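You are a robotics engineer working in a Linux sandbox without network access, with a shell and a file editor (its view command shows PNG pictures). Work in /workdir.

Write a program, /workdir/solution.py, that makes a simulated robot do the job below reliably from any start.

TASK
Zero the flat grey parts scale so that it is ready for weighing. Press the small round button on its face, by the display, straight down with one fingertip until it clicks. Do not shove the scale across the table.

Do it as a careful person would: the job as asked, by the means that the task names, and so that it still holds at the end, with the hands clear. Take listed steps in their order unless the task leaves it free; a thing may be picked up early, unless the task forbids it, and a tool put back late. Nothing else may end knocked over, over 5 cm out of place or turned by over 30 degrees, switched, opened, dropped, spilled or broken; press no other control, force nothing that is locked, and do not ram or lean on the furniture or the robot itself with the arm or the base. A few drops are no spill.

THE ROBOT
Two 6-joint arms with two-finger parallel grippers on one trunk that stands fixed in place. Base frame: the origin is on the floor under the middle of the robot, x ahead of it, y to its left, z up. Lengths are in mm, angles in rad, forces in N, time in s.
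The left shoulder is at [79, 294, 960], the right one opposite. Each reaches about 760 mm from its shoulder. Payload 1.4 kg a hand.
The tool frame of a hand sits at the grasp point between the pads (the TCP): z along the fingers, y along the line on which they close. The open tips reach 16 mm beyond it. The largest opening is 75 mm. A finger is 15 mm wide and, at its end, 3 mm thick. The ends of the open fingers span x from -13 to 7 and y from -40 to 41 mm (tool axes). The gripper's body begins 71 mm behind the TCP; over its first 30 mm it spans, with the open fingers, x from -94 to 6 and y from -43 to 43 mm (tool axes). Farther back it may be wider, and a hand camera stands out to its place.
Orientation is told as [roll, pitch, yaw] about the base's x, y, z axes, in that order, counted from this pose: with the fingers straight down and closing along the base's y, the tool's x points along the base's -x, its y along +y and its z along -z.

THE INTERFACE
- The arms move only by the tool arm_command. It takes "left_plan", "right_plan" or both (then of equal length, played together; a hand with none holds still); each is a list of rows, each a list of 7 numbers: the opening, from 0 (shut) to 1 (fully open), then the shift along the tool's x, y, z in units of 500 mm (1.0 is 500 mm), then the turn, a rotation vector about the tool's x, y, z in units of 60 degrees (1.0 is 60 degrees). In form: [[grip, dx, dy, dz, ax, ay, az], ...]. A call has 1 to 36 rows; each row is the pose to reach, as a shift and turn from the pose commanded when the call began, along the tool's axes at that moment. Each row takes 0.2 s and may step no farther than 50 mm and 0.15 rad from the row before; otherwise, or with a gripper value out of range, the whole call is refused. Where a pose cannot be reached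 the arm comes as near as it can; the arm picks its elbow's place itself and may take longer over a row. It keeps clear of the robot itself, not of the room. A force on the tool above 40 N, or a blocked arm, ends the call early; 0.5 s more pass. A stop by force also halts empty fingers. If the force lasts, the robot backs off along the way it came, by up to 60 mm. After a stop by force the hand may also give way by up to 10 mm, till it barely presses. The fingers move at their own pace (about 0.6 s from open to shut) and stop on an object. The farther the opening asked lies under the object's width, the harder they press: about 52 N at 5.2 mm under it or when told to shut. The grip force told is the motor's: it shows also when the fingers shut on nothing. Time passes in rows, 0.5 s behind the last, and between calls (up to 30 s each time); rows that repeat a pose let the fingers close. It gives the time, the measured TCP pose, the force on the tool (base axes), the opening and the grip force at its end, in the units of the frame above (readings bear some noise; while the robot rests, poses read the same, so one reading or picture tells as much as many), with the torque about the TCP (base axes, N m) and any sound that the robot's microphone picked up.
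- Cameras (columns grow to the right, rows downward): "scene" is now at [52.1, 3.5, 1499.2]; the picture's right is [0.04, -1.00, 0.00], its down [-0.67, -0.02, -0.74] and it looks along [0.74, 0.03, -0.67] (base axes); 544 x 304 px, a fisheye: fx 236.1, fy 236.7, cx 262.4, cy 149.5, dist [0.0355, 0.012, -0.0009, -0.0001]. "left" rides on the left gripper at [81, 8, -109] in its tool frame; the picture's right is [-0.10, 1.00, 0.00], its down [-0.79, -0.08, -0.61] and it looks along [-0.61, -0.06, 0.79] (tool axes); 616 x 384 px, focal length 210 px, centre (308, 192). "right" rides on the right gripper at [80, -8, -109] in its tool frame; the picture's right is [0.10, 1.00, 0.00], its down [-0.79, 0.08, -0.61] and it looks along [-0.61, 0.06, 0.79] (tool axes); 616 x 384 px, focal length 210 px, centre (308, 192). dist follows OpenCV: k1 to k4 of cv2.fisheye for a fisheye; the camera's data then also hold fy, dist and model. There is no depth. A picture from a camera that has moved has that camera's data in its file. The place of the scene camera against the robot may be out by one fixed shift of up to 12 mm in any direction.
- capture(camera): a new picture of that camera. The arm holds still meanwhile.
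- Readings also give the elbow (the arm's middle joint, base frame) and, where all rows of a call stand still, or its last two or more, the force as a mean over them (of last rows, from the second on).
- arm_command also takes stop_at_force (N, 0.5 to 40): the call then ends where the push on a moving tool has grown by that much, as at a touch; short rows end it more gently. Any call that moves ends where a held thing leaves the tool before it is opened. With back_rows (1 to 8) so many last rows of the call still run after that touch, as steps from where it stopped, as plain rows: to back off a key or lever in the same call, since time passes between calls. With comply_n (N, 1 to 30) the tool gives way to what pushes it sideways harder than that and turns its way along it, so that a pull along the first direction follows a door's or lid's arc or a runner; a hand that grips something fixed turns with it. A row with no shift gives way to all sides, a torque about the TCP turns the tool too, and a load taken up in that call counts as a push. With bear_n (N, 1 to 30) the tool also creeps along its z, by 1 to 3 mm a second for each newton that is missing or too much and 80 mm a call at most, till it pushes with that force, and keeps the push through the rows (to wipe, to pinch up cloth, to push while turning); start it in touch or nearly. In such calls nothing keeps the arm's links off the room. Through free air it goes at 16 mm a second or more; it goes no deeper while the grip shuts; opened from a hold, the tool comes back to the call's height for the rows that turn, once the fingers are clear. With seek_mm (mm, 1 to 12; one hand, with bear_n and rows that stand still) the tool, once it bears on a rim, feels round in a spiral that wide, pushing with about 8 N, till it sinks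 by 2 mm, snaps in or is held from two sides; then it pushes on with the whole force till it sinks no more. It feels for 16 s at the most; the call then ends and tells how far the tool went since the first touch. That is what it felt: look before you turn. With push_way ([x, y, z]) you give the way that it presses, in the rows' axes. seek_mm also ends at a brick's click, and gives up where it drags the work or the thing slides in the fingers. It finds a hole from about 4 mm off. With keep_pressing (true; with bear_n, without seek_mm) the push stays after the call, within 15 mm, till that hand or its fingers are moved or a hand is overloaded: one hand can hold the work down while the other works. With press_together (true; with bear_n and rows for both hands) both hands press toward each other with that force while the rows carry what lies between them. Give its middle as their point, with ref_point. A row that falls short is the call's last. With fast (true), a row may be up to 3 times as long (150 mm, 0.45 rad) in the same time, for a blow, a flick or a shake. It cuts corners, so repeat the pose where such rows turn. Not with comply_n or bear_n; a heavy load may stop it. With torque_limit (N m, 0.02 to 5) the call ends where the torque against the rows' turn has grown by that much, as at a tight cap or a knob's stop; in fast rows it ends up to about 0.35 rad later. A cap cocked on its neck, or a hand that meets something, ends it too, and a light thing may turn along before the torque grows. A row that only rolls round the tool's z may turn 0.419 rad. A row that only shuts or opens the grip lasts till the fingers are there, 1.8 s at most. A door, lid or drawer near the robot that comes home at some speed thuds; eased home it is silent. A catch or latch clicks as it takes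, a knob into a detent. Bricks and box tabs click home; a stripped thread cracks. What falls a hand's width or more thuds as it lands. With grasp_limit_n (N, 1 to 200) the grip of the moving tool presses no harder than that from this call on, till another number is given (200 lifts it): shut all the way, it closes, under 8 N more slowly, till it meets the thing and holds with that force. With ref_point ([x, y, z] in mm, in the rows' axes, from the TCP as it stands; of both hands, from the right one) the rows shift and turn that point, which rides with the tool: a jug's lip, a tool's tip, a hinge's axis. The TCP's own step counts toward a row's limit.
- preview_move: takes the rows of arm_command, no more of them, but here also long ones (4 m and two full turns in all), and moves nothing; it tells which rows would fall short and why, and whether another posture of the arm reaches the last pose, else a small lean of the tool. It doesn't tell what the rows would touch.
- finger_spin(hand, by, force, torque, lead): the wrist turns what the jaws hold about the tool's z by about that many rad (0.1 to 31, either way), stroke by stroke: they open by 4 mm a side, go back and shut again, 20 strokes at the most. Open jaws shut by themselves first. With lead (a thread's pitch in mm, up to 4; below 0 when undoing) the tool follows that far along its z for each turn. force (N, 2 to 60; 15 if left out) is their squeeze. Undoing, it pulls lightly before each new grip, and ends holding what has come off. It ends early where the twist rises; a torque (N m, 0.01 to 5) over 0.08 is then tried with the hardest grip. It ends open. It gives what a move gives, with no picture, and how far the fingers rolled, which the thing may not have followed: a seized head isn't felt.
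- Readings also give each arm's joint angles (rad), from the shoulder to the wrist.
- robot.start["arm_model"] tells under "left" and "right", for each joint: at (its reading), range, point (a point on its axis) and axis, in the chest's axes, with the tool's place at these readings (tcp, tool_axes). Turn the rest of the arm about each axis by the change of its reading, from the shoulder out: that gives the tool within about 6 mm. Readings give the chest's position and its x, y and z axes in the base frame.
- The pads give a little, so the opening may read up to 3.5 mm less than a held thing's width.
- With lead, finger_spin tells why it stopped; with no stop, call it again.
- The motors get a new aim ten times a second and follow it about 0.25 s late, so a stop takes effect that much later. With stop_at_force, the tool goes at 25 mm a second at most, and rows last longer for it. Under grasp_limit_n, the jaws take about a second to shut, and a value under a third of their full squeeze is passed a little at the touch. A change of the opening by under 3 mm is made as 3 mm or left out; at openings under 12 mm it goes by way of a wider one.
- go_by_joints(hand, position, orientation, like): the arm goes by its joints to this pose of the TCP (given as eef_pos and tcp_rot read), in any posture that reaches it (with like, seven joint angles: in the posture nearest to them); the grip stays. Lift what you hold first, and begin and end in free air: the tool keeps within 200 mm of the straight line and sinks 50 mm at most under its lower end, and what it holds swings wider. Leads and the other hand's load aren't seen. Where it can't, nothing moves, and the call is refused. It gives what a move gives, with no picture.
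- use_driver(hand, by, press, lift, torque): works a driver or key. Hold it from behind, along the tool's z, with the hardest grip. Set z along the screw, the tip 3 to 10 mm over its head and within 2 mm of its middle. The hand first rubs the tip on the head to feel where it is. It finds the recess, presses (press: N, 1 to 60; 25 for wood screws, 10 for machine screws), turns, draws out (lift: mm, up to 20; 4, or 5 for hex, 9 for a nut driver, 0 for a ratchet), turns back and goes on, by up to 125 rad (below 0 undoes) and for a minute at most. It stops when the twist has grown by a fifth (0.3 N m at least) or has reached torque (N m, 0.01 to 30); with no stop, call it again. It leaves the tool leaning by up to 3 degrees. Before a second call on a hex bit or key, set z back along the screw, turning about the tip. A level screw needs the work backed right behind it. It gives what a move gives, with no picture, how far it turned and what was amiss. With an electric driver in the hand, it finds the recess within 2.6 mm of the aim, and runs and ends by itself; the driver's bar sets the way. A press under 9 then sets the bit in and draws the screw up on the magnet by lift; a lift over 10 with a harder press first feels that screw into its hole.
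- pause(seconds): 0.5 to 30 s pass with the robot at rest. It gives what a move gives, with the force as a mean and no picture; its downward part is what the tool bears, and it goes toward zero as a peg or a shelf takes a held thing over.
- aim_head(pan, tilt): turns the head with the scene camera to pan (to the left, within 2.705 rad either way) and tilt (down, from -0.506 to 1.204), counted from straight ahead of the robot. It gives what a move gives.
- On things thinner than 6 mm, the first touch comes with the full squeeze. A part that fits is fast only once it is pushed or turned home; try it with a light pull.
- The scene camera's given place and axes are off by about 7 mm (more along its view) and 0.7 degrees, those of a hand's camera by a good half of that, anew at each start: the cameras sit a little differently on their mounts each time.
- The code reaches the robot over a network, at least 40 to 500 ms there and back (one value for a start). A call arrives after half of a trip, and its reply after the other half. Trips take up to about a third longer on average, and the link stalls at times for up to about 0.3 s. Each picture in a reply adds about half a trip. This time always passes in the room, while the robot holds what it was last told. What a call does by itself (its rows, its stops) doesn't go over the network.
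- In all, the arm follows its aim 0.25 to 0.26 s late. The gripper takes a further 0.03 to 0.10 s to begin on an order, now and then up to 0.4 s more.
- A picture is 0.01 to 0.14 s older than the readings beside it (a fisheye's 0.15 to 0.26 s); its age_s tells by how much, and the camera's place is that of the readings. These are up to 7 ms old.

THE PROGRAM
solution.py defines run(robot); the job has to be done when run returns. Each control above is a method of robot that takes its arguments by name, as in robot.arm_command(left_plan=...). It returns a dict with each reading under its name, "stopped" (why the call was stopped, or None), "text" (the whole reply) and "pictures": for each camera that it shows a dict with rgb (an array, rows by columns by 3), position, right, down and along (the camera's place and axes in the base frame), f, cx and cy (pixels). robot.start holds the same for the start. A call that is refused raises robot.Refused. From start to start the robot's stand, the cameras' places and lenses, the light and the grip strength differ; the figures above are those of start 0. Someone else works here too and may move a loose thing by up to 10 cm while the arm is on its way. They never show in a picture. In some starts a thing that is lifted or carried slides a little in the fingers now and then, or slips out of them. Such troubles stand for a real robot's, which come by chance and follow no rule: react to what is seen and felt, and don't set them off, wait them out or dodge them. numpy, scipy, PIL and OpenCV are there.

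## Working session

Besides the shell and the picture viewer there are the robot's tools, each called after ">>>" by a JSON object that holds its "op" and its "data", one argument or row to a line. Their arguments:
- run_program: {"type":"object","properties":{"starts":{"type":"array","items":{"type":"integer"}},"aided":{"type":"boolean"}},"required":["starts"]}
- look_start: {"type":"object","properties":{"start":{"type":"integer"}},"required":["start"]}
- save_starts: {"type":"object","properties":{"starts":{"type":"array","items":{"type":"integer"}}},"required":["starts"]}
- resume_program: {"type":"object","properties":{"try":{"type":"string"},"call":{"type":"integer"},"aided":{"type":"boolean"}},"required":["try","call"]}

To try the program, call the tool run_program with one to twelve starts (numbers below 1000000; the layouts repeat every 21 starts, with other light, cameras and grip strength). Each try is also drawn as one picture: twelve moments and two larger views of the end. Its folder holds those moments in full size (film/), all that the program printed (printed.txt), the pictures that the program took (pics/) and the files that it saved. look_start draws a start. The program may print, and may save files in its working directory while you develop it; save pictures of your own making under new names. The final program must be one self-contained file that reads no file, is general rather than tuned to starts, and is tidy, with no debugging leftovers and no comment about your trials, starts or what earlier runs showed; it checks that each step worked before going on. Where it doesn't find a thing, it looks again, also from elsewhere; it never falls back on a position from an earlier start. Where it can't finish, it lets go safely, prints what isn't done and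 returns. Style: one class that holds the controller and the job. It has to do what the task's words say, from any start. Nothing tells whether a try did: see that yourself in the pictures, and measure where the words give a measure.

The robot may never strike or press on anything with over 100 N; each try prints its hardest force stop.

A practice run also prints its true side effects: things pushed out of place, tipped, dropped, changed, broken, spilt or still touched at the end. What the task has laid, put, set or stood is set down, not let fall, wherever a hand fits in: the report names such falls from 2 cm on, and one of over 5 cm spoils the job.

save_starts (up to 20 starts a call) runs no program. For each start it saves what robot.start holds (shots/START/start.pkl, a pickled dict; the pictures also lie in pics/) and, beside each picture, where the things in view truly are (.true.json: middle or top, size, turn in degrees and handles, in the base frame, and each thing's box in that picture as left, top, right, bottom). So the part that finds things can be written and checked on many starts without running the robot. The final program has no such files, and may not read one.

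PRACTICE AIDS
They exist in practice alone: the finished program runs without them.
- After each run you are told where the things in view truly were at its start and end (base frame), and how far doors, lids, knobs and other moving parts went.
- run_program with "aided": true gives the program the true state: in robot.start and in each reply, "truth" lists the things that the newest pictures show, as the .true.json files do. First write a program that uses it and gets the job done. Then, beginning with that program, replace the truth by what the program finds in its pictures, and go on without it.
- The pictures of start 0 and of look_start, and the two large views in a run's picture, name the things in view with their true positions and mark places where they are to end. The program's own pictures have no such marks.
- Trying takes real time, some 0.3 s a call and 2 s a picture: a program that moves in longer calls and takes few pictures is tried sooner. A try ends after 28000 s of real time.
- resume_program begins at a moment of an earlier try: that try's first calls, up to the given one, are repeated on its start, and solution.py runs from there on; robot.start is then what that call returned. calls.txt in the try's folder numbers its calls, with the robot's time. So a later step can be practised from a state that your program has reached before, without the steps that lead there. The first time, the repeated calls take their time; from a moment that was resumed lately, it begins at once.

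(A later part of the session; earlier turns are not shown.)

```bash
cd /workdir && cat dev/main.py
```

```text
"""Zero the parts scale: press its tare button straight down with one fingertip.

Lengths are in mm, angles in rad and forces in N.

A "fit" is seven numbers that lay the model of the scale's face over a picture:
the top of the button (x, y, z), the scale's yaw, and the rotation vector by
which the camera is truly turned against its reading.
"""
import itertools

import cv2
import numpy as np
from scipy.spatial.transform import Rotation

# The scale's face, from its middle: x to the reader's right, y away from the reader.
FACE_HALF = np.array([84.0, 109.0])
CORNER_RADIUS = 21.0
DISPLAY_AT = np.array([0.2, -85.7])
DISPLAY_HALF = np.array([30.0, 12.1])
BUTTON_AT = np.array([54.7, -86.0])
BUTTON_RADIUS = 8.6
BUTTON_HEIGHT = 2.6
BENCH_HEIGHT = 780.0  # middle of the range of heights that is searched

# The hand leans forward and lies on its side, so that one corner of one finger is the lowest.
HANDS = ("right", "left")
FINGERS_DOWN = np.diag([-1.0, 1.0, -1.0])
PARKED = {"left": np.array([300.0, 300.0, 980.0]), "right": np.array([300.0, -300.0, 980.0])}
GRIP = 0.46
ROLL = np.radians(86)
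LEANS = np.radians(np.arange(20, 65, 2))
ELBOW = 3
# The bend kept in the elbow at each lean: better to stretch than to lay the finger flat.
ELBOW_BENDS = np.interp(LEANS, np.radians([56, 64]), [0.8, 0.42])
JOINT_STIFFNESS = np.array([80, 80, 80, 80, 40, 10, 10]) * 1000.0  # N mm per rad

# Tool frame: where the lower finger's end touches down, and its corner that the camera sees.
FINGERTIP = np.array([5.0, -21.0, 18.0])
FINGER_CORNER = np.array([7.0, -18.8, 16.0])
FINGER_THICKNESS = 3.0
# A finger's end in its hand's picture, in pixels outward and rootward from that corner.
FINGER_OUTLINE = np.array([(-3.3, 18), (-3.0, 8), (-1.4, 0), (1.4, 0), (11.5, 18)])

# Places of the fingertip from the button: ahead, left and up, as seen from the shoulder.
VIEWPOINTS = ((-50, 40, 130), (-90, 90, 130), (-50, -10, 130))
WAYS_IN = ([(-20, 10, 80), (0, 0, 50)], [(-80, 0, 60), (-20, 60, 80), (0, 0, 50)])
HOVER_HIGH, HOVER_LOW = 22.0, 10.0
AIM_TOLERANCE = 2.5

PRESS_FORCES = (3.0, 4.5, 5.5, 6.5, 7.5)
DRAW_BACK = 1.2  # mm per newton, against the leaning finger's forward creep
TRAIL = 4.0  # of a sinking hand over its command
LIFT = 55.0
PEEL = np.radians(-30)

# Searches for the face: how far round the guess, the lifts, yaws and camera tilts
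# (degrees) tried, the guess's uncertainty, and the edge search widths (pixels).
HEAD_SEARCH = dict(
    reach=400, blur=0.4, keep=8, lifts=(-80, -40, 0, 40, 80), yaws=range(-88, 89, 4),
    tilts=(0,), sigma=(500, 500, 60, 3, 0.004, 0.004, 0.004), widths=(3, 2, 2))
WIDE_SEARCH = dict(
    reach=140, blur=1.0, keep=50, lifts=(-36, -18, 0, 18, 36), yaws=range(-12, 13, 4),
    tilts=(-6, -3, 0, 3, 6), sigma=(60, 60, 20, 0.05, 0.07, 0.07, 0.05),
    widths=(10, 7, 5, 3, 2, 2))
NEAR_SEARCH = dict(
    reach=40, blur=1.0, keep=20, lifts=(-8, 0, 8), yaws=(-3, 0, 3),
    tilts=(-2, 0, 2), sigma=(20, 20, 8, 0.02, 0.02, 0.02, 0.01), widths=(10, 7, 5, 3, 2, 2))
HEAD_AIMS = ((0.0, 0.8), (0.45, 0.8), (-0.45, 0.8), (0.1, 0.6), (-0.1, 1.0))
ATTEMPTS = 5
UP = np.array([0.0, 0.0, 1.0])


class ScaleZeroer:
    """Finds the scale, steers a fingertip onto its button by sight and presses it."""

    def __init__(self, robot):
        self.robot = robot
        self.readings = robot.start
        self.commanded = {hand: self.pose(hand) for hand in HANDS}
        self.mounts = {hand: self.camera_mount(hand) for hand in HANDS}
        self.parts, self.edge_points, self.edge_normals = self.face_edges()
        self.hand = None
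        self.fit = None
        self.target = None  # where the fingertip is read to be when it is truly on the button
        self.gap = None  # from the button's top to the fingertip, as last seen
        self.fingertip = None  # in the working hand's camera frame
        self.fingers_seen = False
        self.backdrop = None
        self.clicked = False
        self.touching = False
        self.trouble = None

    # ---- the job ----

    def zero_scale(self):
        for attempt in range(ATTEMPTS):
            try:
                if self.park() and self.find_scale(attempt) and self.approach(attempt):
                    self.work_button()
            except self.robot.Refused as refusal:
                self.fail(f"a call was refused ({refusal})")
            clear = self.withdraw()
            if self.clicked or self.touching:
                break
        if self.clicked:
            print("The scale's button was pressed and clicked.")
        else:
            print(f"Not done: the scale is not zeroed, because {self.trouble}.")
        print("Both hands are clear." if clear else "Not done: the hands are not clear.")

    def fail(self, trouble):
        print(f"Setback: {trouble}.")
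        self.trouble = trouble
        return False

    def listen(self, reply):
        """Note a click, if the fingertip is near enough to have made it."""
        near = self.gap is not None and np.linalg.norm(self.gap) < 2 * HOVER_HIGH
        if near and "click" in str(reply.get("heard", "")):
            self.clicked = True
        return reply

    def park(self):
        """Take both hands aside, clear of the table and of the head's view."""
        for hand in HANDS:
            away = np.linalg.norm(self.pose(hand)[0] - PARKED[hand]) > 25
            if away and not self.travel(hand, PARKED[hand], FINGERS_DOWN):
                return self.fail(f"the {hand} hand did not get out of the way")
        self.hand = self.gap = None
        return True

    def find_scale(self, attempt):
        """Look for the scale with the head, in one direction after another."""
        for pan, tilt in HEAD_AIMS[attempt:] + HEAD_AIMS[:attempt]:
            self.readings = self.robot.aim_head(pan=pan, tilt=tilt)
            self.readings = self.robot.pause(seconds=0.5)
            view = self.capture("scene")
            ray = view["axes"][2]
            middle = view["position"] + ray * (BENCH_HEIGHT - view["position"][2]) / ray[2]
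            self.fit, match = self.locate(view, np.r_[middle, -np.pi / 2, 0, 0, 0], HEAD_SEARCH)
            if match["outline"] > 0.4 and match["outline"] + match["display"] > 0.55:
                self.target = self.fit[:3]
                return True
        return self.fail("the head camera does not show the scale")

    def approach(self, attempt):
        """Bring a hand high over the button and find the scale in that hand's camera."""
        hands = [hand for hand in HANDS if self.posture(hand) is not None]
        if not hands:
            return self.fail("the button is out of reach")
        hands.sort(key=lambda hand: np.linalg.norm(self.way_to_button(hand)))
        self.hand = hands[attempt // 2 % len(hands)]
        eye, axes = self.mounts[self.hand]
        self.fingertip = axes @ (FINGERTIP - eye)
        self.fingers_seen, self.backdrop = False, None
        for offset in VIEWPOINTS:
            if not self.hover(offset):
                return False
            if self.look(WIDE_SEARCH):
                return True
        return self.fail("the hand camera does not show the scale")

    def hover(self, offset):
        """Take up the pressing posture, with the fingertip at an offset from the button."""
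        rotation = self.posture(self.hand)
        if rotation is None:
            return self.fail(f"the button is out of the {self.hand} hand's reach")
        tip = self.target + self.heading(self.hand) @ offset
        return (self.travel(self.hand, tip - rotation @ FINGERTIP, rotation)
                or self.fail("the hand did not get over the button"))

    def work_button(self):
        """Line up and press; after a miss, do so once more."""
        for _ in range(2):
            if not (self.come_in() and self.line_up()):
                return
            self.press()
            if not self.free_finger() or self.clicked:
                return

    def come_in(self):
        """Come over the button; take a second way if the first hides the finger ends."""
        for way in WAYS_IN:
            for offset in way:
                if not self.hover(offset):
                    return False
                if not self.look(WIDE_SEARCH):
                    return self.fail("the hand camera lost sight of the scale")
            if self.fingers_seen:
                break
        return True

    def line_up(self):
        """Steer the fingertip by sight till it rests just over the button."""
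        height = HOVER_HIGH
        for _ in range(12):
            target = self.target
            if not self.nudge(height * UP - self.gap):
                return self.fail("the hand was held up on its way down")
            if not self.look(NEAR_SEARCH):
                return self.fail("the hand camera lost sight of the scale")
            miss, drift = np.hypot(*self.gap[:2]), np.hypot(*(self.target - target)[:2])
            if max(miss, drift) < AIM_TOLERANCE and self.gap[2] < HOVER_LOW + 6:
                return True
            height = HOVER_LOW if miss < BUTTON_RADIUS else HOVER_HIGH
        return self.fail("the fingertip did not settle over the button")

    def press(self):
        """Push the button down by steps of force, to one step beyond its click, and let go."""
        position, rotation = self.commanded[self.hand]
        position = position - self.gap * [0.5, 0.5, 1.0]
        shift, twist = self.give_per_newton(self.hand)
        # After a move upward, friction holds the hand low; the push has to take that up first.
        slack = max(position[2] + TRAIL - self.pose(self.hand)[0][2], 0) / -shift[2]
        target, last_step = self.target, False
        self.touching = True
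        for force in np.add(PRESS_FORCES, slack):
            moved = self.move(self.hand, position + force * shift,
                              self.turn(force * twist) @ rotation, stride=2)
            if last_step or not (moved and self.look(NEAR_SEARCH)):
                break
            off_button = np.hypot(*self.gap[:2]) > BUTTON_RADIUS - 1
            sliding = np.hypot(*(self.target - target)[:2]) > 12
            if off_button or sliding:
                break
            position = position - max(self.gap[2], 0) * UP
            last_step = self.clicked
        self.move(self.hand, position + LIFT * UP, rotation, stride=12)
        if not self.clicked:
            self.fail("the button did not click")

    def free_finger(self):
        """See that the fingertip has left the scale; roll it off if it is caught."""
        position, rotation = self.commanded[self.hand]
        rolled = self.turn(PEEL * self.heading(self.hand)[:, 0]) @ rotation
        self.touching = self.look(NEAR_SEARCH) and self.gap[2] < 2
        for pull in (10, 20, 30):
            if not self.touching:
                break
            raised = position + pull * UP
            self.move(self.hand, raised + (rotation - rolled) @ FINGERTIP, rolled, stride=8)
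            self.move(self.hand, raised, rotation, stride=8)
            self.touching = not self.look(WIDE_SEARCH) or self.gap[2] < 2
        return not self.touching or self.fail("the fingertip is caught on the scale")

    def withdraw(self):
        """Lift the working hand and park it; tell whether both hands are parked."""
        if self.touching:
            return False
        try:
            if self.hand is not None:
                self.nudge(np.array([-30.0, 0.0, 70.0]))
            return self.park()
        except self.robot.Refused as refusal:
            return self.fail(f"a call was refused ({refusal})")

    # ---- motion ----

    @staticmethod
    def turn(vector):
        return Rotation.from_rotvec(vector).as_matrix()

    def pose(self, hand):
        rotation = Rotation.from_euler("xyz", self.readings[f"{hand}_tcp_rot"]).as_matrix()
        return np.array(self.readings[f"{hand}_eef_pos"], float), rotation @ FINGERS_DOWN

    def move(self, hand, position, rotation, stride):
        """Ease the commanded pose along a straight line; tell whether nothing held it up."""
        start, axes = self.commanded[hand]
        shift = axes.T @ (position - start)
        twist = Rotation.from_matrix(axes.T @ rotation).as_rotvec()
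        count = max(np.linalg.norm(shift) / stride, np.linalg.norm(twist) / 0.09)
        count = int(np.clip(np.ceil(count), 3, 34))
        shares = (1 - np.cos(np.pi * np.arange(1, count + 1) / count)) / 2
        whole = np.r_[shift / 500, twist / np.radians(60)]
        rows = [[GRIP, *(share * whole).tolist()] for share in (*shares, 1, 1)]
        self.readings = self.listen(self.robot.arm_command(**{f"{hand}_plan": rows}))
        held_up = self.readings["stopped"] is not None or "out of reach" in self.readings["text"]
        self.commanded[hand] = self.pose(hand) if held_up else (position, rotation)
        return not held_up

    def travel(self, hand, position, rotation):
        """Go through free air to a pose; tell whether the hand arrived."""
        self.commanded[hand] = self.pose(hand)
        self.move(hand, position, rotation, stride=25)
        return (self.readings["stopped"] is None
                and np.linalg.norm(self.pose(hand)[0] - position) < 35)

    def nudge(self, shift):
        position, rotation = self.commanded[self.hand]
        return self.move(self.hand, position + shift, rotation, stride=8)

    # ---- kinematics ----

    def tool_at(self, hand, joints):
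        """The tool's pose at these joint angles."""
        model = self.robot.start["arm_model"][hand]
        position, rotation = np.array(model["tcp"]), np.array(model["tool_axes"]).T
        turns = self.turn(np.array(model["axis"]) * (joints - model["at"])[:, None])
        for point, turn in zip(np.array(model["point"])[::-1], turns[::-1]):
            position, rotation = point + turn @ (position - point), turn @ rotation
        chest = np.array(self.robot.start["chest axes"]).T
        return self.robot.start["chest position"] + chest @ position, chest @ rotation

    def jacobian(self, hand, joints):
        """The tool's shift and turn per radian of each joint, one row a joint."""
        position, rotation = self.tool_at(hand, joints)
        step = 1e-3
        poses = [self.tool_at(hand, joints + change) for change in np.eye(len(joints)) * step]
        shifts = np.array([moved - position for moved, _ in poses])
        twists = Rotation.from_matrix([turned @ rotation.T for _, turned in poses]).as_rotvec()
        return shifts / step, twists / step

    def elbow_angle(self, hand, tip, rotation):
        """The elbow's angle with the fingertip at this place; 0 if it can't get there."""
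        low, high = np.array(self.robot.start["arm_model"][hand]["range"]).T
        joints = (low + high) / 2
        for _ in range(40):
            position, axes = self.tool_at(hand, joints)
            twist = Rotation.from_matrix(rotation @ axes.T).as_rotvec()
            error = np.r_[tip - rotation @ FINGERTIP - position, 300 * twist]
< truncated lines 323-341 >
...pright orientation that reaches the button with ease; None if none does."""
        facing = self.turn(-self.fit[4:]) @ self.heading(hand)
        for lean, bend in zip(LEANS, ELBOW_BENDS):
            rotation = facing @ self.turn([0, -lean, 0]) @ FINGERS_DOWN @ self.turn(ROLL * UP)
            if self.elbow_angle(hand, self.target + 20 * UP, rotation) > bend:
                return rotation
        return None

    def give_per_newton(self, hand):
        """Shift and turn of the command that make the soft joints push 1 N straight down.

        A command that only goes deeper would also push forward, and so skid the
        fingertip off the button or shove the scale.
        """
        joints = np.array(self.readings[f"{hand}_joint angles"], float)
        shifts, twists = self.jacobian(hand, joints)
        levers = (shifts + np.cross(twists, self.pose(hand)[1] @ FINGERTIP)) @ -UP
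        give = levers / JOINT_STIFFNESS
        return give @ shifts - DRAW_BACK * self.heading(hand)[:, 0], give @ twists

    # ---- cameras ----

    def camera_mount(self, hand):
        """The hand camera's place and axes in the tool frame."""
        picture = self.robot.start["pictures"].get(hand)
        picture = picture or self.robot.capture(camera=hand)["pictures"][hand]
        position, rotation = self.pose(hand)
        axes = np.array([picture["right"], picture["down"], picture["along"]])
        return rotation.T @ (picture["position"] - position), axes @ rotation

    def capture(self, camera):
        """A new picture as a pinhole view, in log lightness and two colour contrasts."""
        picture = self.listen(self.robot.capture(camera=camera))["pictures"][camera]
        rgb, f = picture["rgb"], picture["f"]
        lens = np.array([[f, 0, picture["cx"]], [0, picture.get("fy", f), picture["cy"]], [0, 0, 1]])
        if picture.get("model") == "fisheye":
            flat = np.array([[1.25 * f, 0, 400], [0, 1.25 * f, 220], [0, 0, 1]])
            maps = cv2.fisheye.initUndistortRectifyMap(
                lens, np.array(picture["dist"], float), np.eye(3), flat, (800, 440), cv2.CV_32FC1)
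            rgb, lens = cv2.remap(rgb, *maps, cv2.INTER_CUBIC, borderMode=cv2.BORDER_REPLICATE), flat
        rgb = rgb.astype(np.float32)
        r, g, b = cv2.split(np.log(cv2.GaussianBlur(rgb, (0, 0), 0.6) + 20))
        return dict(tone=cv2.merge([(r + g + b) / 3, 1.5 * (r - b), 1.5 * (2 * g - r - b)]),
                    grey=rgb.mean(axis=2), lens=lens, position=np.array(picture["position"], float),
                    axes=np.array([picture["right"], picture["down"], picture["along"]], float))

    def look(self, search):
        """Measure the gap anew with the working hand's camera; tell whether it shows the scale."""
        view = self.capture(self.hand)
        self.find_fingertip(view)
        fit, match = self.locate(view, self.fit, search)
        plain = match["all"] > 0.38 and match["outline"] > 0.3 and match["button"] > 0.2
        # Glare or the finger may hide part of the face: where it was just seen, less will do.
        expected = self.gap is not None and np.linalg.norm(fit[:3] - self.fit[:3]) < 8
        if not (plain or expected and match["all"] > 0.28):
            return False
        tip = view["position"] + self.turn(fit[4:]) @ view["axes"].T @ self.fingertip
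        position, rotation = self.pose(self.hand)
        self.fit, self.gap = fit, tip - fit[:3]
        self.target = position + rotation @ FINGERTIP - self.gap
        return True

    def find_fingertip(self, view):
        """Place the fingertip in the camera's frame, from both finger ends and their spacing.

        The fingers stay put in their hand's pictures, so the brightest of each pixel
        over these pictures shows them dark on a ground free of cracks and shadows.
        """
        grey = view["grey"]
        self.backdrop = grey if self.backdrop is None else np.maximum(self.backdrop, grey)
        eye, axes = self.mounts[self.hand]
        corners = (FINGER_CORNER * [[1, 1, 1], [1, -1, 1]] - eye) @ axes.T
        pixels = (corners / corners[:, 2:] @ view["lens"].T)[:, :2]
        across = (pixels[1] - pixels[0]) / np.linalg.norm(pixels[1] - pixels[0])
        rootward = np.array([-across[1], across[0]])

        zoom, margin, apex, size = 6, 22, np.array([7, 5]), np.array([24, 23])
        wedge = np.ones(size[::-1] * zoom, np.float32)
        cv2.fillPoly(wedge, [np.int32((FINGER_OUTLINE + apex) * zoom)], 0)
        wedge = cv2.GaussianBlur(wedge, (0, 0), 0.7 * zoom)
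        rays = []
        for pixel, outward in zip(pixels, (-across, across)):
            frame = np.c_[outward, rootward]
            warp = np.c_[frame / zoom, pixel - frame @ (apex + margin)]
            patch = cv2.warpAffine(self.backdrop, warp, ((size + 2 * margin) * zoom).tolist(),
                                   flags=cv2.INTER_CUBIC | cv2.WARP_INVERSE_MAP)
            _, match, _, at = cv2.minMaxLoc(cv2.matchTemplate(patch, wedge, cv2.TM_CCOEFF_NORMED))
            if match < 0.85:
                return
            rays.append(np.linalg.solve(view["lens"], [*warp @ [*(at + apex * zoom), 1], 1]))
        spacing = self.readings[f"{self.hand}_gripper_width"] + FINGER_THICKNESS
        depths = np.linalg.lstsq(np.c_[-rays[0], rays[1]], spacing * axes[:, 1], rcond=None)[0]
        corner = depths[0] * rays[0]
        if np.linalg.norm(corner - corners[0]) < 25:
            self.fingertip = corner + axes @ (FINGERTIP - FINGER_CORNER)
            self.fingers_seen = True

    # ---- finding the scale's face in a view ----

    @staticmethod
    def face_edges():
        """Points on the edges of the face: their part, place and outward normal."""
        edges = []
        boxes = (("outline", np.zeros(2), FACE_HALF, CORNER_RADIUS + 4, 9),
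                 ("display", DISPLAY_AT, DISPLAY_HALF, 4, 5))
        for part, middle, half, inset, pitch in boxes:
            for normal in np.array([[1.0, 0], [0, 1], [-1, 0], [0, -1]]):
                along = np.array([-normal[1], normal[0]])
                span = abs(along @ half) - inset
                for offset in np.linspace(-span, span, int(2 * span / pitch) + 1):
                    edges.append((part, [*middle + normal * half + offset * along, 0], [*normal, 0]))
        for angle in np.radians(np.arange(15, 360, 30)):
            normal = np.array([np.cos(angle), np.sin(angle)])
            centre = np.sign(normal) * (FACE_HALF - CORNER_RADIUS)
            edges.append(("outline", [*centre + CORNER_RADIUS * normal, 0], [*normal, 0]))
        for angle in np.radians(np.arange(0, 360, 20)):
            normal = np.array([np.cos(angle), np.sin(angle)])
            rim = BUTTON_AT + BUTTON_RADIUS * normal
            edges.append(("button", [*rim, BUTTON_HEIGHT], [*normal, 0]))
        return [np.array(column) for column in zip(*edges)]

    def projection(self, view, fit):
        """The 3 x 4 matrix from the face's frame to the view's pixels."""
        yaw = self.turn(fit[3] * UP)
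        middle = fit[:3] - yaw @ [*BUTTON_AT, BUTTON_HEIGHT]
        camera = view["lens"] @ view["axes"] @ self.turn(fit[4:]).T
        return camera @ np.c_[yaw, middle - view["position"]]

    def project(self, view, fit, points):
        matrix = self.projection(view, fit)
        scaled = points @ matrix[:, :3].T + matrix[:, 3]
        return scaled[:, :2] / np.maximum(scaled[:, 2:], 1.0)

    def locate(self, view, guess, search):
        """The best fit round a guess, and how well each part of the face matches (0 to 1)."""
        soft = cv2.GaussianBlur(view["tone"], (0, 0), search["blur"])
        eye, tilts = view["position"], np.radians(search["tilts"])
        seeds = []
        for lift, yaw, roll, pitch in itertools.product(
                search["lifts"], np.radians(search["yaws"]), tilts, tilts):
            seed = guess + [0, 0, 0, yaw, roll, pitch, 0]
            ray = self.turn([roll, pitch, 0]) @ (guess[:3] - eye)
            seed[:3] = eye + ray * (guess[2] + lift - eye[2]) / ray[2]
            seeds.append(self.slide(view, soft, seed, search["reach"]))
        seeds.sort(key=lambda scored: -scored[0])
        seeds = [guess] + [seed for _, seed in seeds[:search["keep"]]]
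        fits = [self.refine(view, seed, guess, search) for seed in seeds]
        return max(fits, key=lambda fitted: fitted[1]["all"])

    def slide(self, view, tone, seed, reach):
        """Slide a fit in its plane to where a smooth plate with display and button lies."""
        cell = 4.0
        steps = int(reach / cell)
        half = np.ceil((FACE_HALF + reach) / cell).astype(int) + 5
        grid = np.array([[1, 0, -half[0]], [0, 1, -half[1]], [0, 0, 0], [0, 0, 1 / cell]])
        plan = cv2.warpPerspective(
            tone, self.projection(view, seed) @ grid, (2 * half + 1).tolist(),
            flags=cv2.INTER_LINEAR | cv2.WARP_INVERSE_MAP, borderMode=cv2.BORDER_REPLICATE)

        def capped(contrast, level):
            return contrast / np.sqrt(contrast * contrast + level * level)

        def edginess(dx, dy):
            slope = cv2.Sobel(plan, -1, dx, dy, scale=0.25)
            return capped(np.sqrt(cv2.transform(slope * slope, np.ones((1, 3)))), 0.12)

        def mean(image, at, span):
            boxed = cv2.blur(image, [2 * int(side / cell) + 1 for side in span])
            column, row = half + np.round(np.array(at) / cell).astype(int)
            return boxed[row - steps:row + steps + 1, column - steps:column + steps + 1]

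        wide, long = FACE_HALF
        sides, ends = edginess(1, 0), edginess(0, 1)
        outline = sum(mean(sides, (sign * wide, 0), (0, long - 15))
                      + mean(ends, (0, sign * long), (wide - 15, 0)) for sign in (-1, 1)) / 4
        rough = mean(np.maximum(sides, ends), (0, 10), (wide - 10, long - 35))
        light = plan[..., 0].copy()
        green = light + plan[..., 2]
        beside = (mean(green, DISPLAY_AT + [0, 22], (30, 4))
                  + mean(green, DISPLAY_AT - [52, 0], (12, 8))) / 2
        display = capped(mean(green, DISPLAY_AT, DISPLAY_HALF - 3) - beside, 0.08)
        button = capped(mean(light, BUTTON_AT, (16, 16)) - mean(light, BUTTON_AT, (5, 5)), 0.08)
        _, score, _, at = cv2.minMaxLoc(outline - rough + 0.15 * (display + button))
        shift = self.turn(seed[3] * UP) @ [*(np.array(at) - steps) * cell, 0]
        return score, seed + [*shift, 0, 0, 0, 0]

    def refine(self, view, fit, guess, search):
        """Draw a fit onto the picture's edges by robust least squares, and rate it."""
        sigma = np.array(search["sigma"])
        for width in search["widths"]:
            edges = self.find_edges(view, fit, width)
            tolerance = max(0.6, width / 4)

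            def misses(trial):
                offsets = self.project(view, trial, edges["points"]) - edges["pixels"]
                return np.sum(offsets * edges["across"], axis=1) / tolerance

            for _ in range(4):
                miss = misses(fit)
                slopes = np.array([misses(fit + step) - miss for step in np.diag(sigma) / 100]) * 100
                weighted = slopes * edges["merit"] / (1 + miss ** 2) ** 2
                fit = fit - sigma * np.linalg.solve(weighted @ slopes.T + np.eye(len(fit)),
                                                    weighted @ miss + (fit - guess) / sigma)
        edges = self.find_edges(view, fit, 4)
        hits = edges["merit"] * np.exp(-0.5 * (edges["offsets"] / 0.9) ** 2)
        match = {}
        for part in ("outline", "display", "button"):
            own = self.parts == part
            match[part] = hits[own].sum() / max(edges["seen"][own].sum(), own.sum() / 2)
        match["all"] = (2 * match["outline"] + match["display"] + match["button"]) / 4
        return fit, match

    def find_edges(self, view, fit, width):
        """For each edge point, the likeliest edge in the picture within so many pixels."""
        outline, display, button = (self.parts == part for part in ("outline", "display", "button"))
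        points, normals = self.edge_points.copy(), self.edge_normals
        # On the camera's side the button's dark shape ends at its foot, not its top.
        eye = self.turn(-fit[3] * UP) @ (view["position"] - fit[:3])
        points[button & (normals @ eye > 0), 2] = 0
        pixels = self.project(view, fit, points)
        along = self.project(view, fit, points + np.cross(UP, normals)) - pixels
        across = along[:, ::-1] * [-1, 1] / np.linalg.norm(along, axis=1, keepdims=True)

        def sample(places):
            return cv2.remap(view["tone"], places.astype(np.float32), None, cv2.INTER_LINEAR,
                             borderMode=cv2.BORDER_REPLICATE)

        def inward(values, half_pixels):
            return np.roll(values, half_pixels, axis=1)

        steps = np.arange(-width - 5, width + 5.01, 0.5)
        line = pixels[:, None] + steps[:, None] * across[:, None]
        spread = along * np.select([outline, display], [4, 2.5], 1.2)[:, None]
        profile = np.mean([sample(line + t * spread[:, None]) for t in np.linspace(-1, 1, 5)], axis=0)
        light = profile[..., 0].copy()
        profile[..., 0] = np.exp(light - light.max(axis=1, keepdims=True))
        change = inward(profile, -2) - inward(profile, 2)
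        contrast = np.linalg.norm(change, axis=2)

        # Against the face the button is dark, and the display light and (unless glaring) green.
        strength = contrast.copy()
        strength[display] = -0.7 * (change[display, :, 0] + np.minimum(change[display, :, 2], 0))
        strength[button] = change[button, :, 0]
        peaks = (strength >= inward(strength, 1)) & (strength > inward(strength, -1))
        peaks &= (np.abs(steps) <= width) & (strength > 0.015)
        # The face's side of an edge is smooth, and not as dark as the scale's shadow.
        busy = np.where(outline[:, None], np.maximum(inward(contrast, 6), inward(contrast, 8)),
                        np.maximum(inward(contrast, -6), inward(contrast, -8)))
        face = np.percentile(sample(self.project(view, fit, 0.7 * points[outline])[None])[..., 0], 35)
        peaks[outline] &= inward(light, 5)[outline] > face - 0.3
        merit = peaks * strength / (np.abs(strength) + 1.5 * busy + 0.04)
        merit *= 1 - 0.3 * (steps / width) ** 2

        each, best = np.arange(len(points)), merit.argmax(axis=1).clip(1, len(steps) - 2)
        before, top, after = (strength[each, best + k] for k in (-1, 0, 1))
        fraction = (after - before) / np.maximum(2 * top - before - after, 1e-6)
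        offsets = steps[best] + 0.25 * np.clip(fraction, -1, 1)
        seen = np.all((pixels > 3) & (pixels < np.array(view["grey"].shape[::-1]) - 4), axis=1)
        return dict(points=points, pixels=pixels + offsets[:, None] * across, across=across,
                    offsets=offsets, merit=merit[each, best] * seen, seen=seen)


def run(robot):
    ScaleZeroer(robot).zero_scale()
```

```bash
cd /workdir && cat dev/dbg.py dev/force.py; ls runs | tail -20
```

```text
import pickle
class Dbg(ScaleZeroer):
    def __init__(s,robot):
        s.lines=[];s.looks=[];s.inpress=False;s.sum=[];s.lean=0;s.elb=0
        super().__init__(robot)
    def p(s,*a):
        with np.printoptions(suppress=True,linewidth=220,precision=1): s.lines.append(' '.join(str(x) for x in a))
    def locate(s,view,guess,search):
        r=super().locate(view,guess,search);s.m=r[1];s.f=r[0]
        s.looks.append(dict(guess=guess,fit=r[0],match=r[1],reach=search['reach'],hand=s.hand))
        if search is HEAD_SEARCH:s.p('head',r[0][:3],np.degrees(r[0][3:4]),(np.array(list(r[1].values()))*100).round())
        return r
    def look(s,search):
        ok=super().look(search);eye,ax=s.mounts[s.hand];g=s.heading(s.hand).T@s.gap if ok else None
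        s.p('    gap',g,'b',s.f[:3],'t',s.target,'w',np.degrees(s.f[3:]),'q',(np.array(list(s.m.values()))*100).round(),'tip',None if s.fingertip is None else ax.T@s.fingertip+eye-FINGERTIP)
        if s.touching:s.sum.append(str(None if g is None else g.round(1).tolist()))
        return ok
    def press(s):
        s.lean=np.degrees(np.arccos(-(s.turn(s.fit[4:])@s.pose(s.hand)[1])[2,2]));s.elb=s.readings[s.hand+'_joint angles'][3]
        s.inpress=True;s.p('PRESS');super().press();s.inpress=False
    def move(s,h,p,R,stride):
        ok=super().move(h,p,R,stride);r=s.readings;T,Rm=s.pose(h)
        s.p(h,r['clock'],'err',T-p,'F',r[h+'_wrist_force'],'elbow',r[h+'_joint angles'][3],r[h+'_gripper_width'],r['stopped'] or '',r.get('heard',''),'OOR' if 'out of reach' in r['text'] else '')
        if r.get('heard'): s.sum.append(('' if s.inpress else 'OUTSIDE ')+str(r['heard']))
        return ok
def run(robot):
    d=Dbg(robot)
    try:d.zero_scale()
    finally:
        open('dbg.txt','w').write('\n'.join(d.lines)+'\n');pickle.dump(d.looks,open('looks.pkl','wb'))
        print(d.looks[-1]['hand'],'lean',round(d.lean),'elb',d.elb,'looks',len(d.looks),'head',[round(float(v),2) for v in d.looks[0]['match'].values()][:2],'minq',round(min(l['match']['all'] for l in d.looks[1:]),2),' | '.join(d.sum))

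_ff=Dbg.find_fingertip
def ff(s,v):
    s.k=getattr(s,'k',0)+1
    if s.k>3:_ff(s,v)
Dbg.find_fingertip=ff
_press=Dbg.press
def press(s):
    s.np=getattr(s,'np',0)+1
    if s.np==1:s.nudge(s.heading(s.hand)@[16.,0,0])
    _press(s)
Dbg.press=press
018_start912345
019_start0
019_start1
019_start12
019_start13
019_start2
019_start4
019_start5
019_start6
019_start7
019_start8
020_start3
021_start3
022_start3
023_start10
023_start16
023_start3
023_start45
023_start5255
023_start6
```

```bash
cd /workdir && sed -n 255,285p dev/main.py; echo ------; ls runs/023_start45; cat runs/023_start45/printed.txt; cat runs/023_start45/dbg.txt | tail -32; cat runs/023_start45/calls.txt | tail -20 | cut -c1-250
```

```text
            return self.fail(f"a call was refused ({refusal})")

    # ---- motion ----

    @staticmethod
    def turn(vector):
        return Rotation.from_rotvec(vector).as_matrix()

    def pose(self, hand):
        rotation = Rotation.from_euler("xyz", self.readings[f"{hand}_tcp_rot"]).as_matrix()
        return np.array(self.readings[f"{hand}_eef_pos"], float), rotation @ FINGERS_DOWN

    def move(self, hand, position, rotation, stride):
        """Ease the commanded pose along a straight line; tell whether nothing held it up."""
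        start, axes = self.commanded[hand]
        shift = axes.T @ (position - start)
        twist = Rotation.from_matrix(axes.T @ rotation).as_rotvec()
        count = max(np.linalg.norm(shift) / stride, np.linalg.norm(twist) / 0.09)
        count = int(np.clip(np.ceil(count), 3, 34))
        shares = (1 - np.cos(np.pi * np.arange(1, count + 1) / count)) / 2
        whole = np.r_[shift / 500, twist / np.radians(60)]
        rows = [[GRIP, *(share * whole).tolist()] for share in (*shares, 1, 1)]
        self.readings = self.listen(self.robot.arm_command(**{f"{hand}_plan": rows}))
        held_up = self.readings["stopped"] is not None or "out of reach" in self.readings["text"]
        self.commanded[hand] = self.pose(hand) if held_up else (position, rotation)
        return not held_up

    def travel(self, hand, position, rotation):
        """Go through free air to a pose; tell whether the hand arrived."""
        self.commanded[hand] = self.pose(hand)
        self.move(hand, position, rotation, stride=25)
------
calls.txt
dbg.txt
film
film.png
looks.pkl
pics
printed.txt
solution.py
The scale's button was pressed and clicked.
Both hands are clear.
left lean 56 elb 0.513 looks 11 head [0.59, 0.33] minq 0.53 click | [13.4, -2.8, -3.1] | [8.5, -4.5, 38.0]
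right 2.8 err [ 1.4  1.3 -0.7] F [2.9, 0.1, 1.3] elbow 1.778 35.0   
left 5.8 err [ 2.3  1.2 -2.1] F [2.9, -0.3, 0.8] elbow 1.78 35.0   
head [726.5  12.6 776.9] [-89.1] [59. 33.  4. 39.]
left 16.4 err [-5.2 -1.3  9. ] F [-6.1, 1.2, -0.7] elbow 1.192 35.0   
    gap [-41.6  47.2 122.4] b [706.8  13.3 784.8] t [709.8   7.5 793.5] w [-88.2   4.1   1.3  -0.8] q [61. 62. 80. 66.] tip [ 0. -0. -0.]
left 20.0 err [3.8 1.5 3.1] F [-8.1, 3.9, 0.0] elbow 1.007 35.0   
    gap [-16.7  17.2  82.2] b [706.2   9.2 786.4] t [707.8   3.7 794.5] w [-88.4   3.9   0.9  -0.5] q [72. 68. 77. 72.] tip [ 0. -0. -0.]
left 23.6 err [1.8 0.3 2.1] F [-6.6, 4.5, 0.6] elbow 0.794 35.0   
    gap [ 1.   2.3 52.3] b [706.1   8.6 785.7] t [707.8   2.2 794.2] w [-88.4   4.2   0.9  -0.6] q [71. 68. 79. 72.] tip [ 0. -0. -0.]
left 27.5 err [ -2.6   0.3 -16.5] F [5.2, -1.8, -0.6] elbow 1.496 35.0   
    gap [-88.7   3.3  45.9] b [703.8   8.8 786.4] t [710.8  -4.1 791.8] w [-88.    3.5   1.5  -0.9] q [65. 69. 79. 69.] tip [ 5.7 -1.7 -6.6]
left 31.5 err [-3.  -5.  14.5] F [-7.7, 2.9, 1.1] elbow 1.063 35.0   
    gap [-21.2  50.   94.1] b [707.7  12.3 786.4] t [714.   -1.  792.3] w [-88.4   3.8   0.9  -0.5] q [61. 67. 76. 66.] tip [ 5.4 -1.8 -7.4]
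left 35.4 err [2.3 1.3 2.2] F [-8.2, 5.1, 0.4] elbow 0.792 35.0   
    gap [ 1.4  6.6 53.1] b [706.    9.2 785.6] t [712.5  -5.1 791.5] w [-88.4   4.3   0.8  -0.5] q [68. 68. 80. 71.] tip [ 5.6 -1.7 -7.8]
left 38.9 err [4.3 5.6 5.3] F [0.2, 0.7, 3.1] elbow 0.82 35.0   
    gap [-0.1  5.5 24.5] b [706.    8.1 785.4] t [712.1  -5.8 792. ] w [-88.4   4.3   0.8  -0.6] q [58. 67. 79. 66.] tip [ 5.4 -1.8 -7.4]
left 41.4 err [2.5 4.7 2.1] F [-3.9, 3.0, 2.2] elbow 0.822 35.0   
    gap [-1.3 -1.5  6.6] b [705.6   7.9 786. ] t [711.9  -5.9 792.1] w [-88.3   4.1   0.8  -0.6] q [50. 65. 68. 58.] tip [ 5.4 -1.8 -7.4]
left 43.8 err [4.9 5.4 0.2] F [-7.6, 5.7, 1.3] elbow 0.513 35.0   
PRESS
left 48.9 err [14.3 -0.9 30.5] F [-5.6, 4.1, 3.7] elbow 0.583 34.8  click 
    gap [13.4 -2.8 -3.1] b [709.8   7.8 787.2] t [715.9  -6.5 793.4] w [-88.5   4.3   0.8  -0.5] q [48. 66. 50. 53.] tip [ 5.8 -1.7 -8. ]
left 52.3 err [ 2.6  4.6 -8.4] F [0.4, -0.3, 0.2] elbow 0.456 35.0   
    gap [ 8.5 -4.5 38. ] b [712.6   9.1 791.7] t [719.7  -5.4 798.7] w [-88.3   4.4   1.5  -0.6] q [61. 67. 79. 67.] tip [ 5.4 -1.8 -7.4]
left 56.1 err [  3.6   4.5 -16.4] F [6.7, -3.4, -0.9] elbow 0.771 35.0   
left 61.9 err [-0.7 -3.   5.3] F [2.1, -1.7, 1.8] elbow 1.766 35.0   
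9 20.2 s capture
10 23.6 s arm_command
11 23.8 s capture
12 27.5 s arm_command
13 27.7 s capture
14 31.5 s arm_command
15 31.7 s capture
16 35.4 s arm_command
17 35.6 s capture
18 38.9 s arm_command
19 39.2 s capture
20 41.4 s arm_command
21 41.6 s capture
22 43.8 s arm_command
23 48.9 s arm_command
24 49.1 s capture
25 52.3 s arm_command
26 52.6 s capture
27 56.1 s arm_command
28 61.9 s arm_command
```

```bash
cd /workdir && for d in runs/016_* runs/017_* runs/018_* runs/019_* runs/023_*; do echo -n "$d: "; tail -1 $d/printed.txt | cut -c1-260; done
```

```text
runs/016_start10: right lean 42 elb 0.719 looks 8 head [0.59, 0.35] minq 0.54 click | [-0.4, 1.7, -3.0] | [-1.4, 0.4, 46.4]
runs/016_start11: right lean 40 elb 0.829 looks 8 head [0.59, 0.24] minq 0.52 click | [-0.2, -0.1, -3.0] | [-6.0, -0.2, 31.1]
runs/016_start17: left lean 43 elb 0.925 looks 8 head [0.56, 0.45] minq 0.55 click | [-2.5, -0.2, -2.9] | [-7.8, -1.1, 30.0]
runs/016_start24: right lean 59 elb 0.819 looks 8 head [0.6, 0.42] minq 0.5 click | [0.4, -0.2, -2.6] | [-6.9, -1.5, 22.1]
runs/016_start3: left lean 56 elb 0.843 looks 8 head [0.59, 0.24] minq 0.56 click | [-2.4, 0.8, -1.6] | [-7.0, -0.0, 27.8]
runs/016_start9: left lean 51 elb 0.887 looks 8 head [0.59, 0.36] minq 0.49 click | [-1.4, -1.0, -3.1] | [-5.2, -0.5, 32.3]
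runs/017_start105: left lean 52 elb 0.876 looks 9 head [0.59, 0.44] minq 0.57 click | [-1.3, -0.4, -2.7] | [-4.7, -0.1, 31.1]
runs/017_start1051: right lean 43 elb 0.918 looks 8 head [0.59, 0.3] minq 0.51 click | [-2.2, -0.4, -2.9] | [-4.7, -1.2, 31.7]
runs/017_start10510: right lean 42 elb 0.768 looks 8 head [0.57, 0.39] minq 0.56 click | [0.2, -2.5, -3.7] | [-5.6, -4.1, 34.6]
runs/017_start11561: right lean 40 elb 0.805 looks 8 head [0.61, 0.33] minq 0.51 click | [1.5, 1.4, -2.8] | [-6.0, 2.8, 31.9]
runs/017_start2102: right lean 49 elb 0.843 looks 8 head [0.58, 0.32] minq 0.5 click | [-0.2, -1.2, -3.5] | [-4.9, -1.6, 29.2]
runs/017_start3153: left lean 57 elb 0.846 looks 9 head [0.61, 0.32] minq 0.56 click | [-2.1, -1.7, -1.9] | [-4.3, -2.0, 34.4]
runs/017_start4204: right lean 43 elb 0.946 looks 8 head [0.6, 0.27] minq 0.48 click | [-2.3, -0.9, -3.0] | [-6.7, -0.7, 31.1]
runs/017_start5255: left lean 52 elb 0.883 looks 8 head [0.58, 0.28] minq 0.56 click | [-1.8, -0.4, -1.5] | [-4.6, -0.7, 28.4]
runs/017_start6306: right lean 44 elb 0.86 looks 8 head [0.59, 0.25] minq 0.5 click | [-1.3, 1.3, -2.1] | [-5.3, -0.6, 30.1]
runs/017_start7357: right lean 38 elb 0.892 looks 8 head [0.59, 0.23] minq 0.4 click | [-1.4, -0.5, -3.9] | [-4.5, -1.8, 32.3]
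runs/017_start8408: right lean 41 elb 0.894 looks 8 head [0.6, 0.36] minq 0.55 click | [-4.1, -0.7, -3.4] | [-5.9, -3.1, 30.7]
runs/017_start9459: left lean 50 elb 0.867 looks 8 head [0.6, 0.26] minq 0.45 click | [-2.9, 2.1, 0.9] | [-6.2, 0.1, 26.4]
runs/018_start12612: left lean 52 elb 0.848 looks 8 head [0.58, 0.29] minq 0.56 click | [-1.8, -0.6, -2.7] | [-6.9, -0.5, 30.4]
runs/018_start13663: right lean 51 elb 0.859 looks 8 head [0.54, 0.29] minq 0.48 click | [-0.9, -1.8, -2.3] | [-5.0, -0.6, 29.9]
runs/018_start14714: right lean 42 elb 0.874 looks 8 head [0.59, 0.28] minq 0.53 click | [0.1, -0.7, -2.9] | [-5.9, -1.4, 30.9]
runs/018_start15765: right lean 45 elb 0.862 looks 8 head [0.61, 0.35] minq 0.52 click | [-1.9, -1.2, -3.2] | [-5.9, -2.0, 29.9]
runs/018_start16816: left lean 37 elb 0.869 looks 8 head [0.59, 0.27] minq 0.58 click | [-4.0, -0.4, -2.1] | [-7.3, -0.7, 33.4]
runs/018_start17867: left lean 42 elb 0.918 looks 9 head [0.58, 0.23] minq 0.54 click | [-3.0, -1.7, -1.5] | [-6.5, -1.0, 30.2]
runs/018_start18918: left lean 40 elb 0.88 looks 8 head [0.59, 0.13] minq 0.57 click | [-1.7, -0.5, -1.7] | [-3.6, -1.5, 35.0]
runs/018_start19969: right lean 43 elb 0.941 looks 8 head [0.6, 0.3] minq 0.46 click | [-1.8, -0.4, -2.9] | [-6.0, -1.5, 27.6]
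runs/018_start21020: left lean 44 elb 0.862 looks 9 head [0.56, 0.22] minq 0.56 click | [-1.2, -0.5, -1.9] | [-5.2, -1.3, 37.3]
runs/018_start345678: left lean 40 elb 0.913 looks 8 head [0.55, 0.19] minq 0.57 click | [-4.7, -0.2, -2.5] | [-6.0, -1.0, 29.9]
runs/018_start777777: left lean 55 elb 0.901 looks 8 head [0.61, 0.34] minq 0.54 click | [0.2, 0.0, -1.4] | [-6.6, -1.3, 27.1]
runs/018_start912345: left lean 53 elb 0.864 looks 8 head [0.59, 0.2] minq 0.54 click | [-1.7, -0.3, -2.6] | [-7.8, -2.1, 24.4]
runs/019_start0: left lean 55 elb 0.911 looks 10 head [0.57, 0.3] minq 0.35 click | [-0.7, 0.6, -2.6] | [-8.0, 0.6, 26.7]
runs/019_start1: left lean 64 elb 0.75 looks 17 head [0.53, 0.23] minq 0.21 click | [-4.3, 1.8, -1.3] | [-3.5, 1.7, 38.0]
runs/019_start12: left lean 53 elb 0.878 looks 9 head [0.6, 0.31] minq 0.58 click | [-0.6, 2.6, -1.5] | [-6.7, 2.4, 27.9]
runs/019_start13: left lean 45 elb 0.799 looks 8 head [0.58, 0.29] minq 0.44 click | [0.9, -0.3, -2.4] | [-0.6, -0.3, 33.5]
runs/019_start2: right lean 49 elb 0.819 looks 8 head [0.58, 0.24] minq 0.48 click | [-0.4, -0.5, -2.3] | [-4.1, -2.1, 36.5]
runs/019_start4: right lean 42 elb 0.88 looks 10 head [0.6, 0.38] minq 0.54 click | [-1.6, 1.8, -2.2] | [-4.2, 0.0, 40.1]
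runs/019_start5: left lean 52 elb 0.853 looks 8 head [0.57, 0.32] minq 0.56 click | [-1.1, -0.5, -3.0] | [-4.5, -0.6, 26.1]
runs/019_start6: left lean 63 elb 0.834 looks 14 head [0.64, 0.3] minq 0.34 OUTSIDE click | [-5.2, 1.0, -0.3] | click | [-0.6, 1.0, 51.3]
runs/019_start7: right lean 38 elb 0.869 looks 9 head [0.6, 0.31] minq 0.48 click | [-2.3, -0.5, -3.5] | [-3.6, -3.2, 35.7]
runs/019_start8: left lean 57 elb 0.869 looks 13 head [0.58, 0.27] minq 0.13 click | [-0.5, -0.5, -2.8] | [-7.4, 0.1, 25.1]
runs/023_start10: right lean 42 elb 0.354 looks 12 head [0.59, 0.35] minq 0.52 click | [4.4, 3.0, -2.9] | [-3.1, 2.7, 30.5]
runs/023_start16: left lean 37 elb 0.922 looks 17 head [0.58, 0.19] minq 0.53 [11.5, -1.4, -2.7] | [13.8, -3.1, 49.1] | click | [-3.2, 0.1, -2.6] | [-6.1, -1.5, 32.3]
runs/023_start3: left lean 57 elb 0.892 looks 17 head [0.59, 0.24] minq 0.52 [13.6, -1.9, -3.1] | [8.5, -2.9, 33.1] | click | [-0.6, 1.5, -1.9] | [-6.8, 1.6, 25.4]
runs/023_start45: left lean 56 elb 0.513 looks 11 head [0.59, 0.33] minq 0.53 click | [13.4, -2.8, -3.1] | [8.5, -4.5, 38.0]
runs/023_start5255: left lean 54 elb 0.92 looks 17 head [0.57, 0.28] minq 0.55 [19.2, -1.4, -2.6] | [14.6, -1.6, 22.7] | click | [-3.1, -0.5, -1.5] | [-7.6, -1.5, 30.3]
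runs/023_start6: right lean 46 elb 0.955 looks 17 head [0.64, 0.3] minq 0.54 [14.8, -0.6, -3.2] | [11.0, -1.8, 42.6] | click | [1.5, -0.9, -2.0] | [-5.9, -1.3, 28.4]
```

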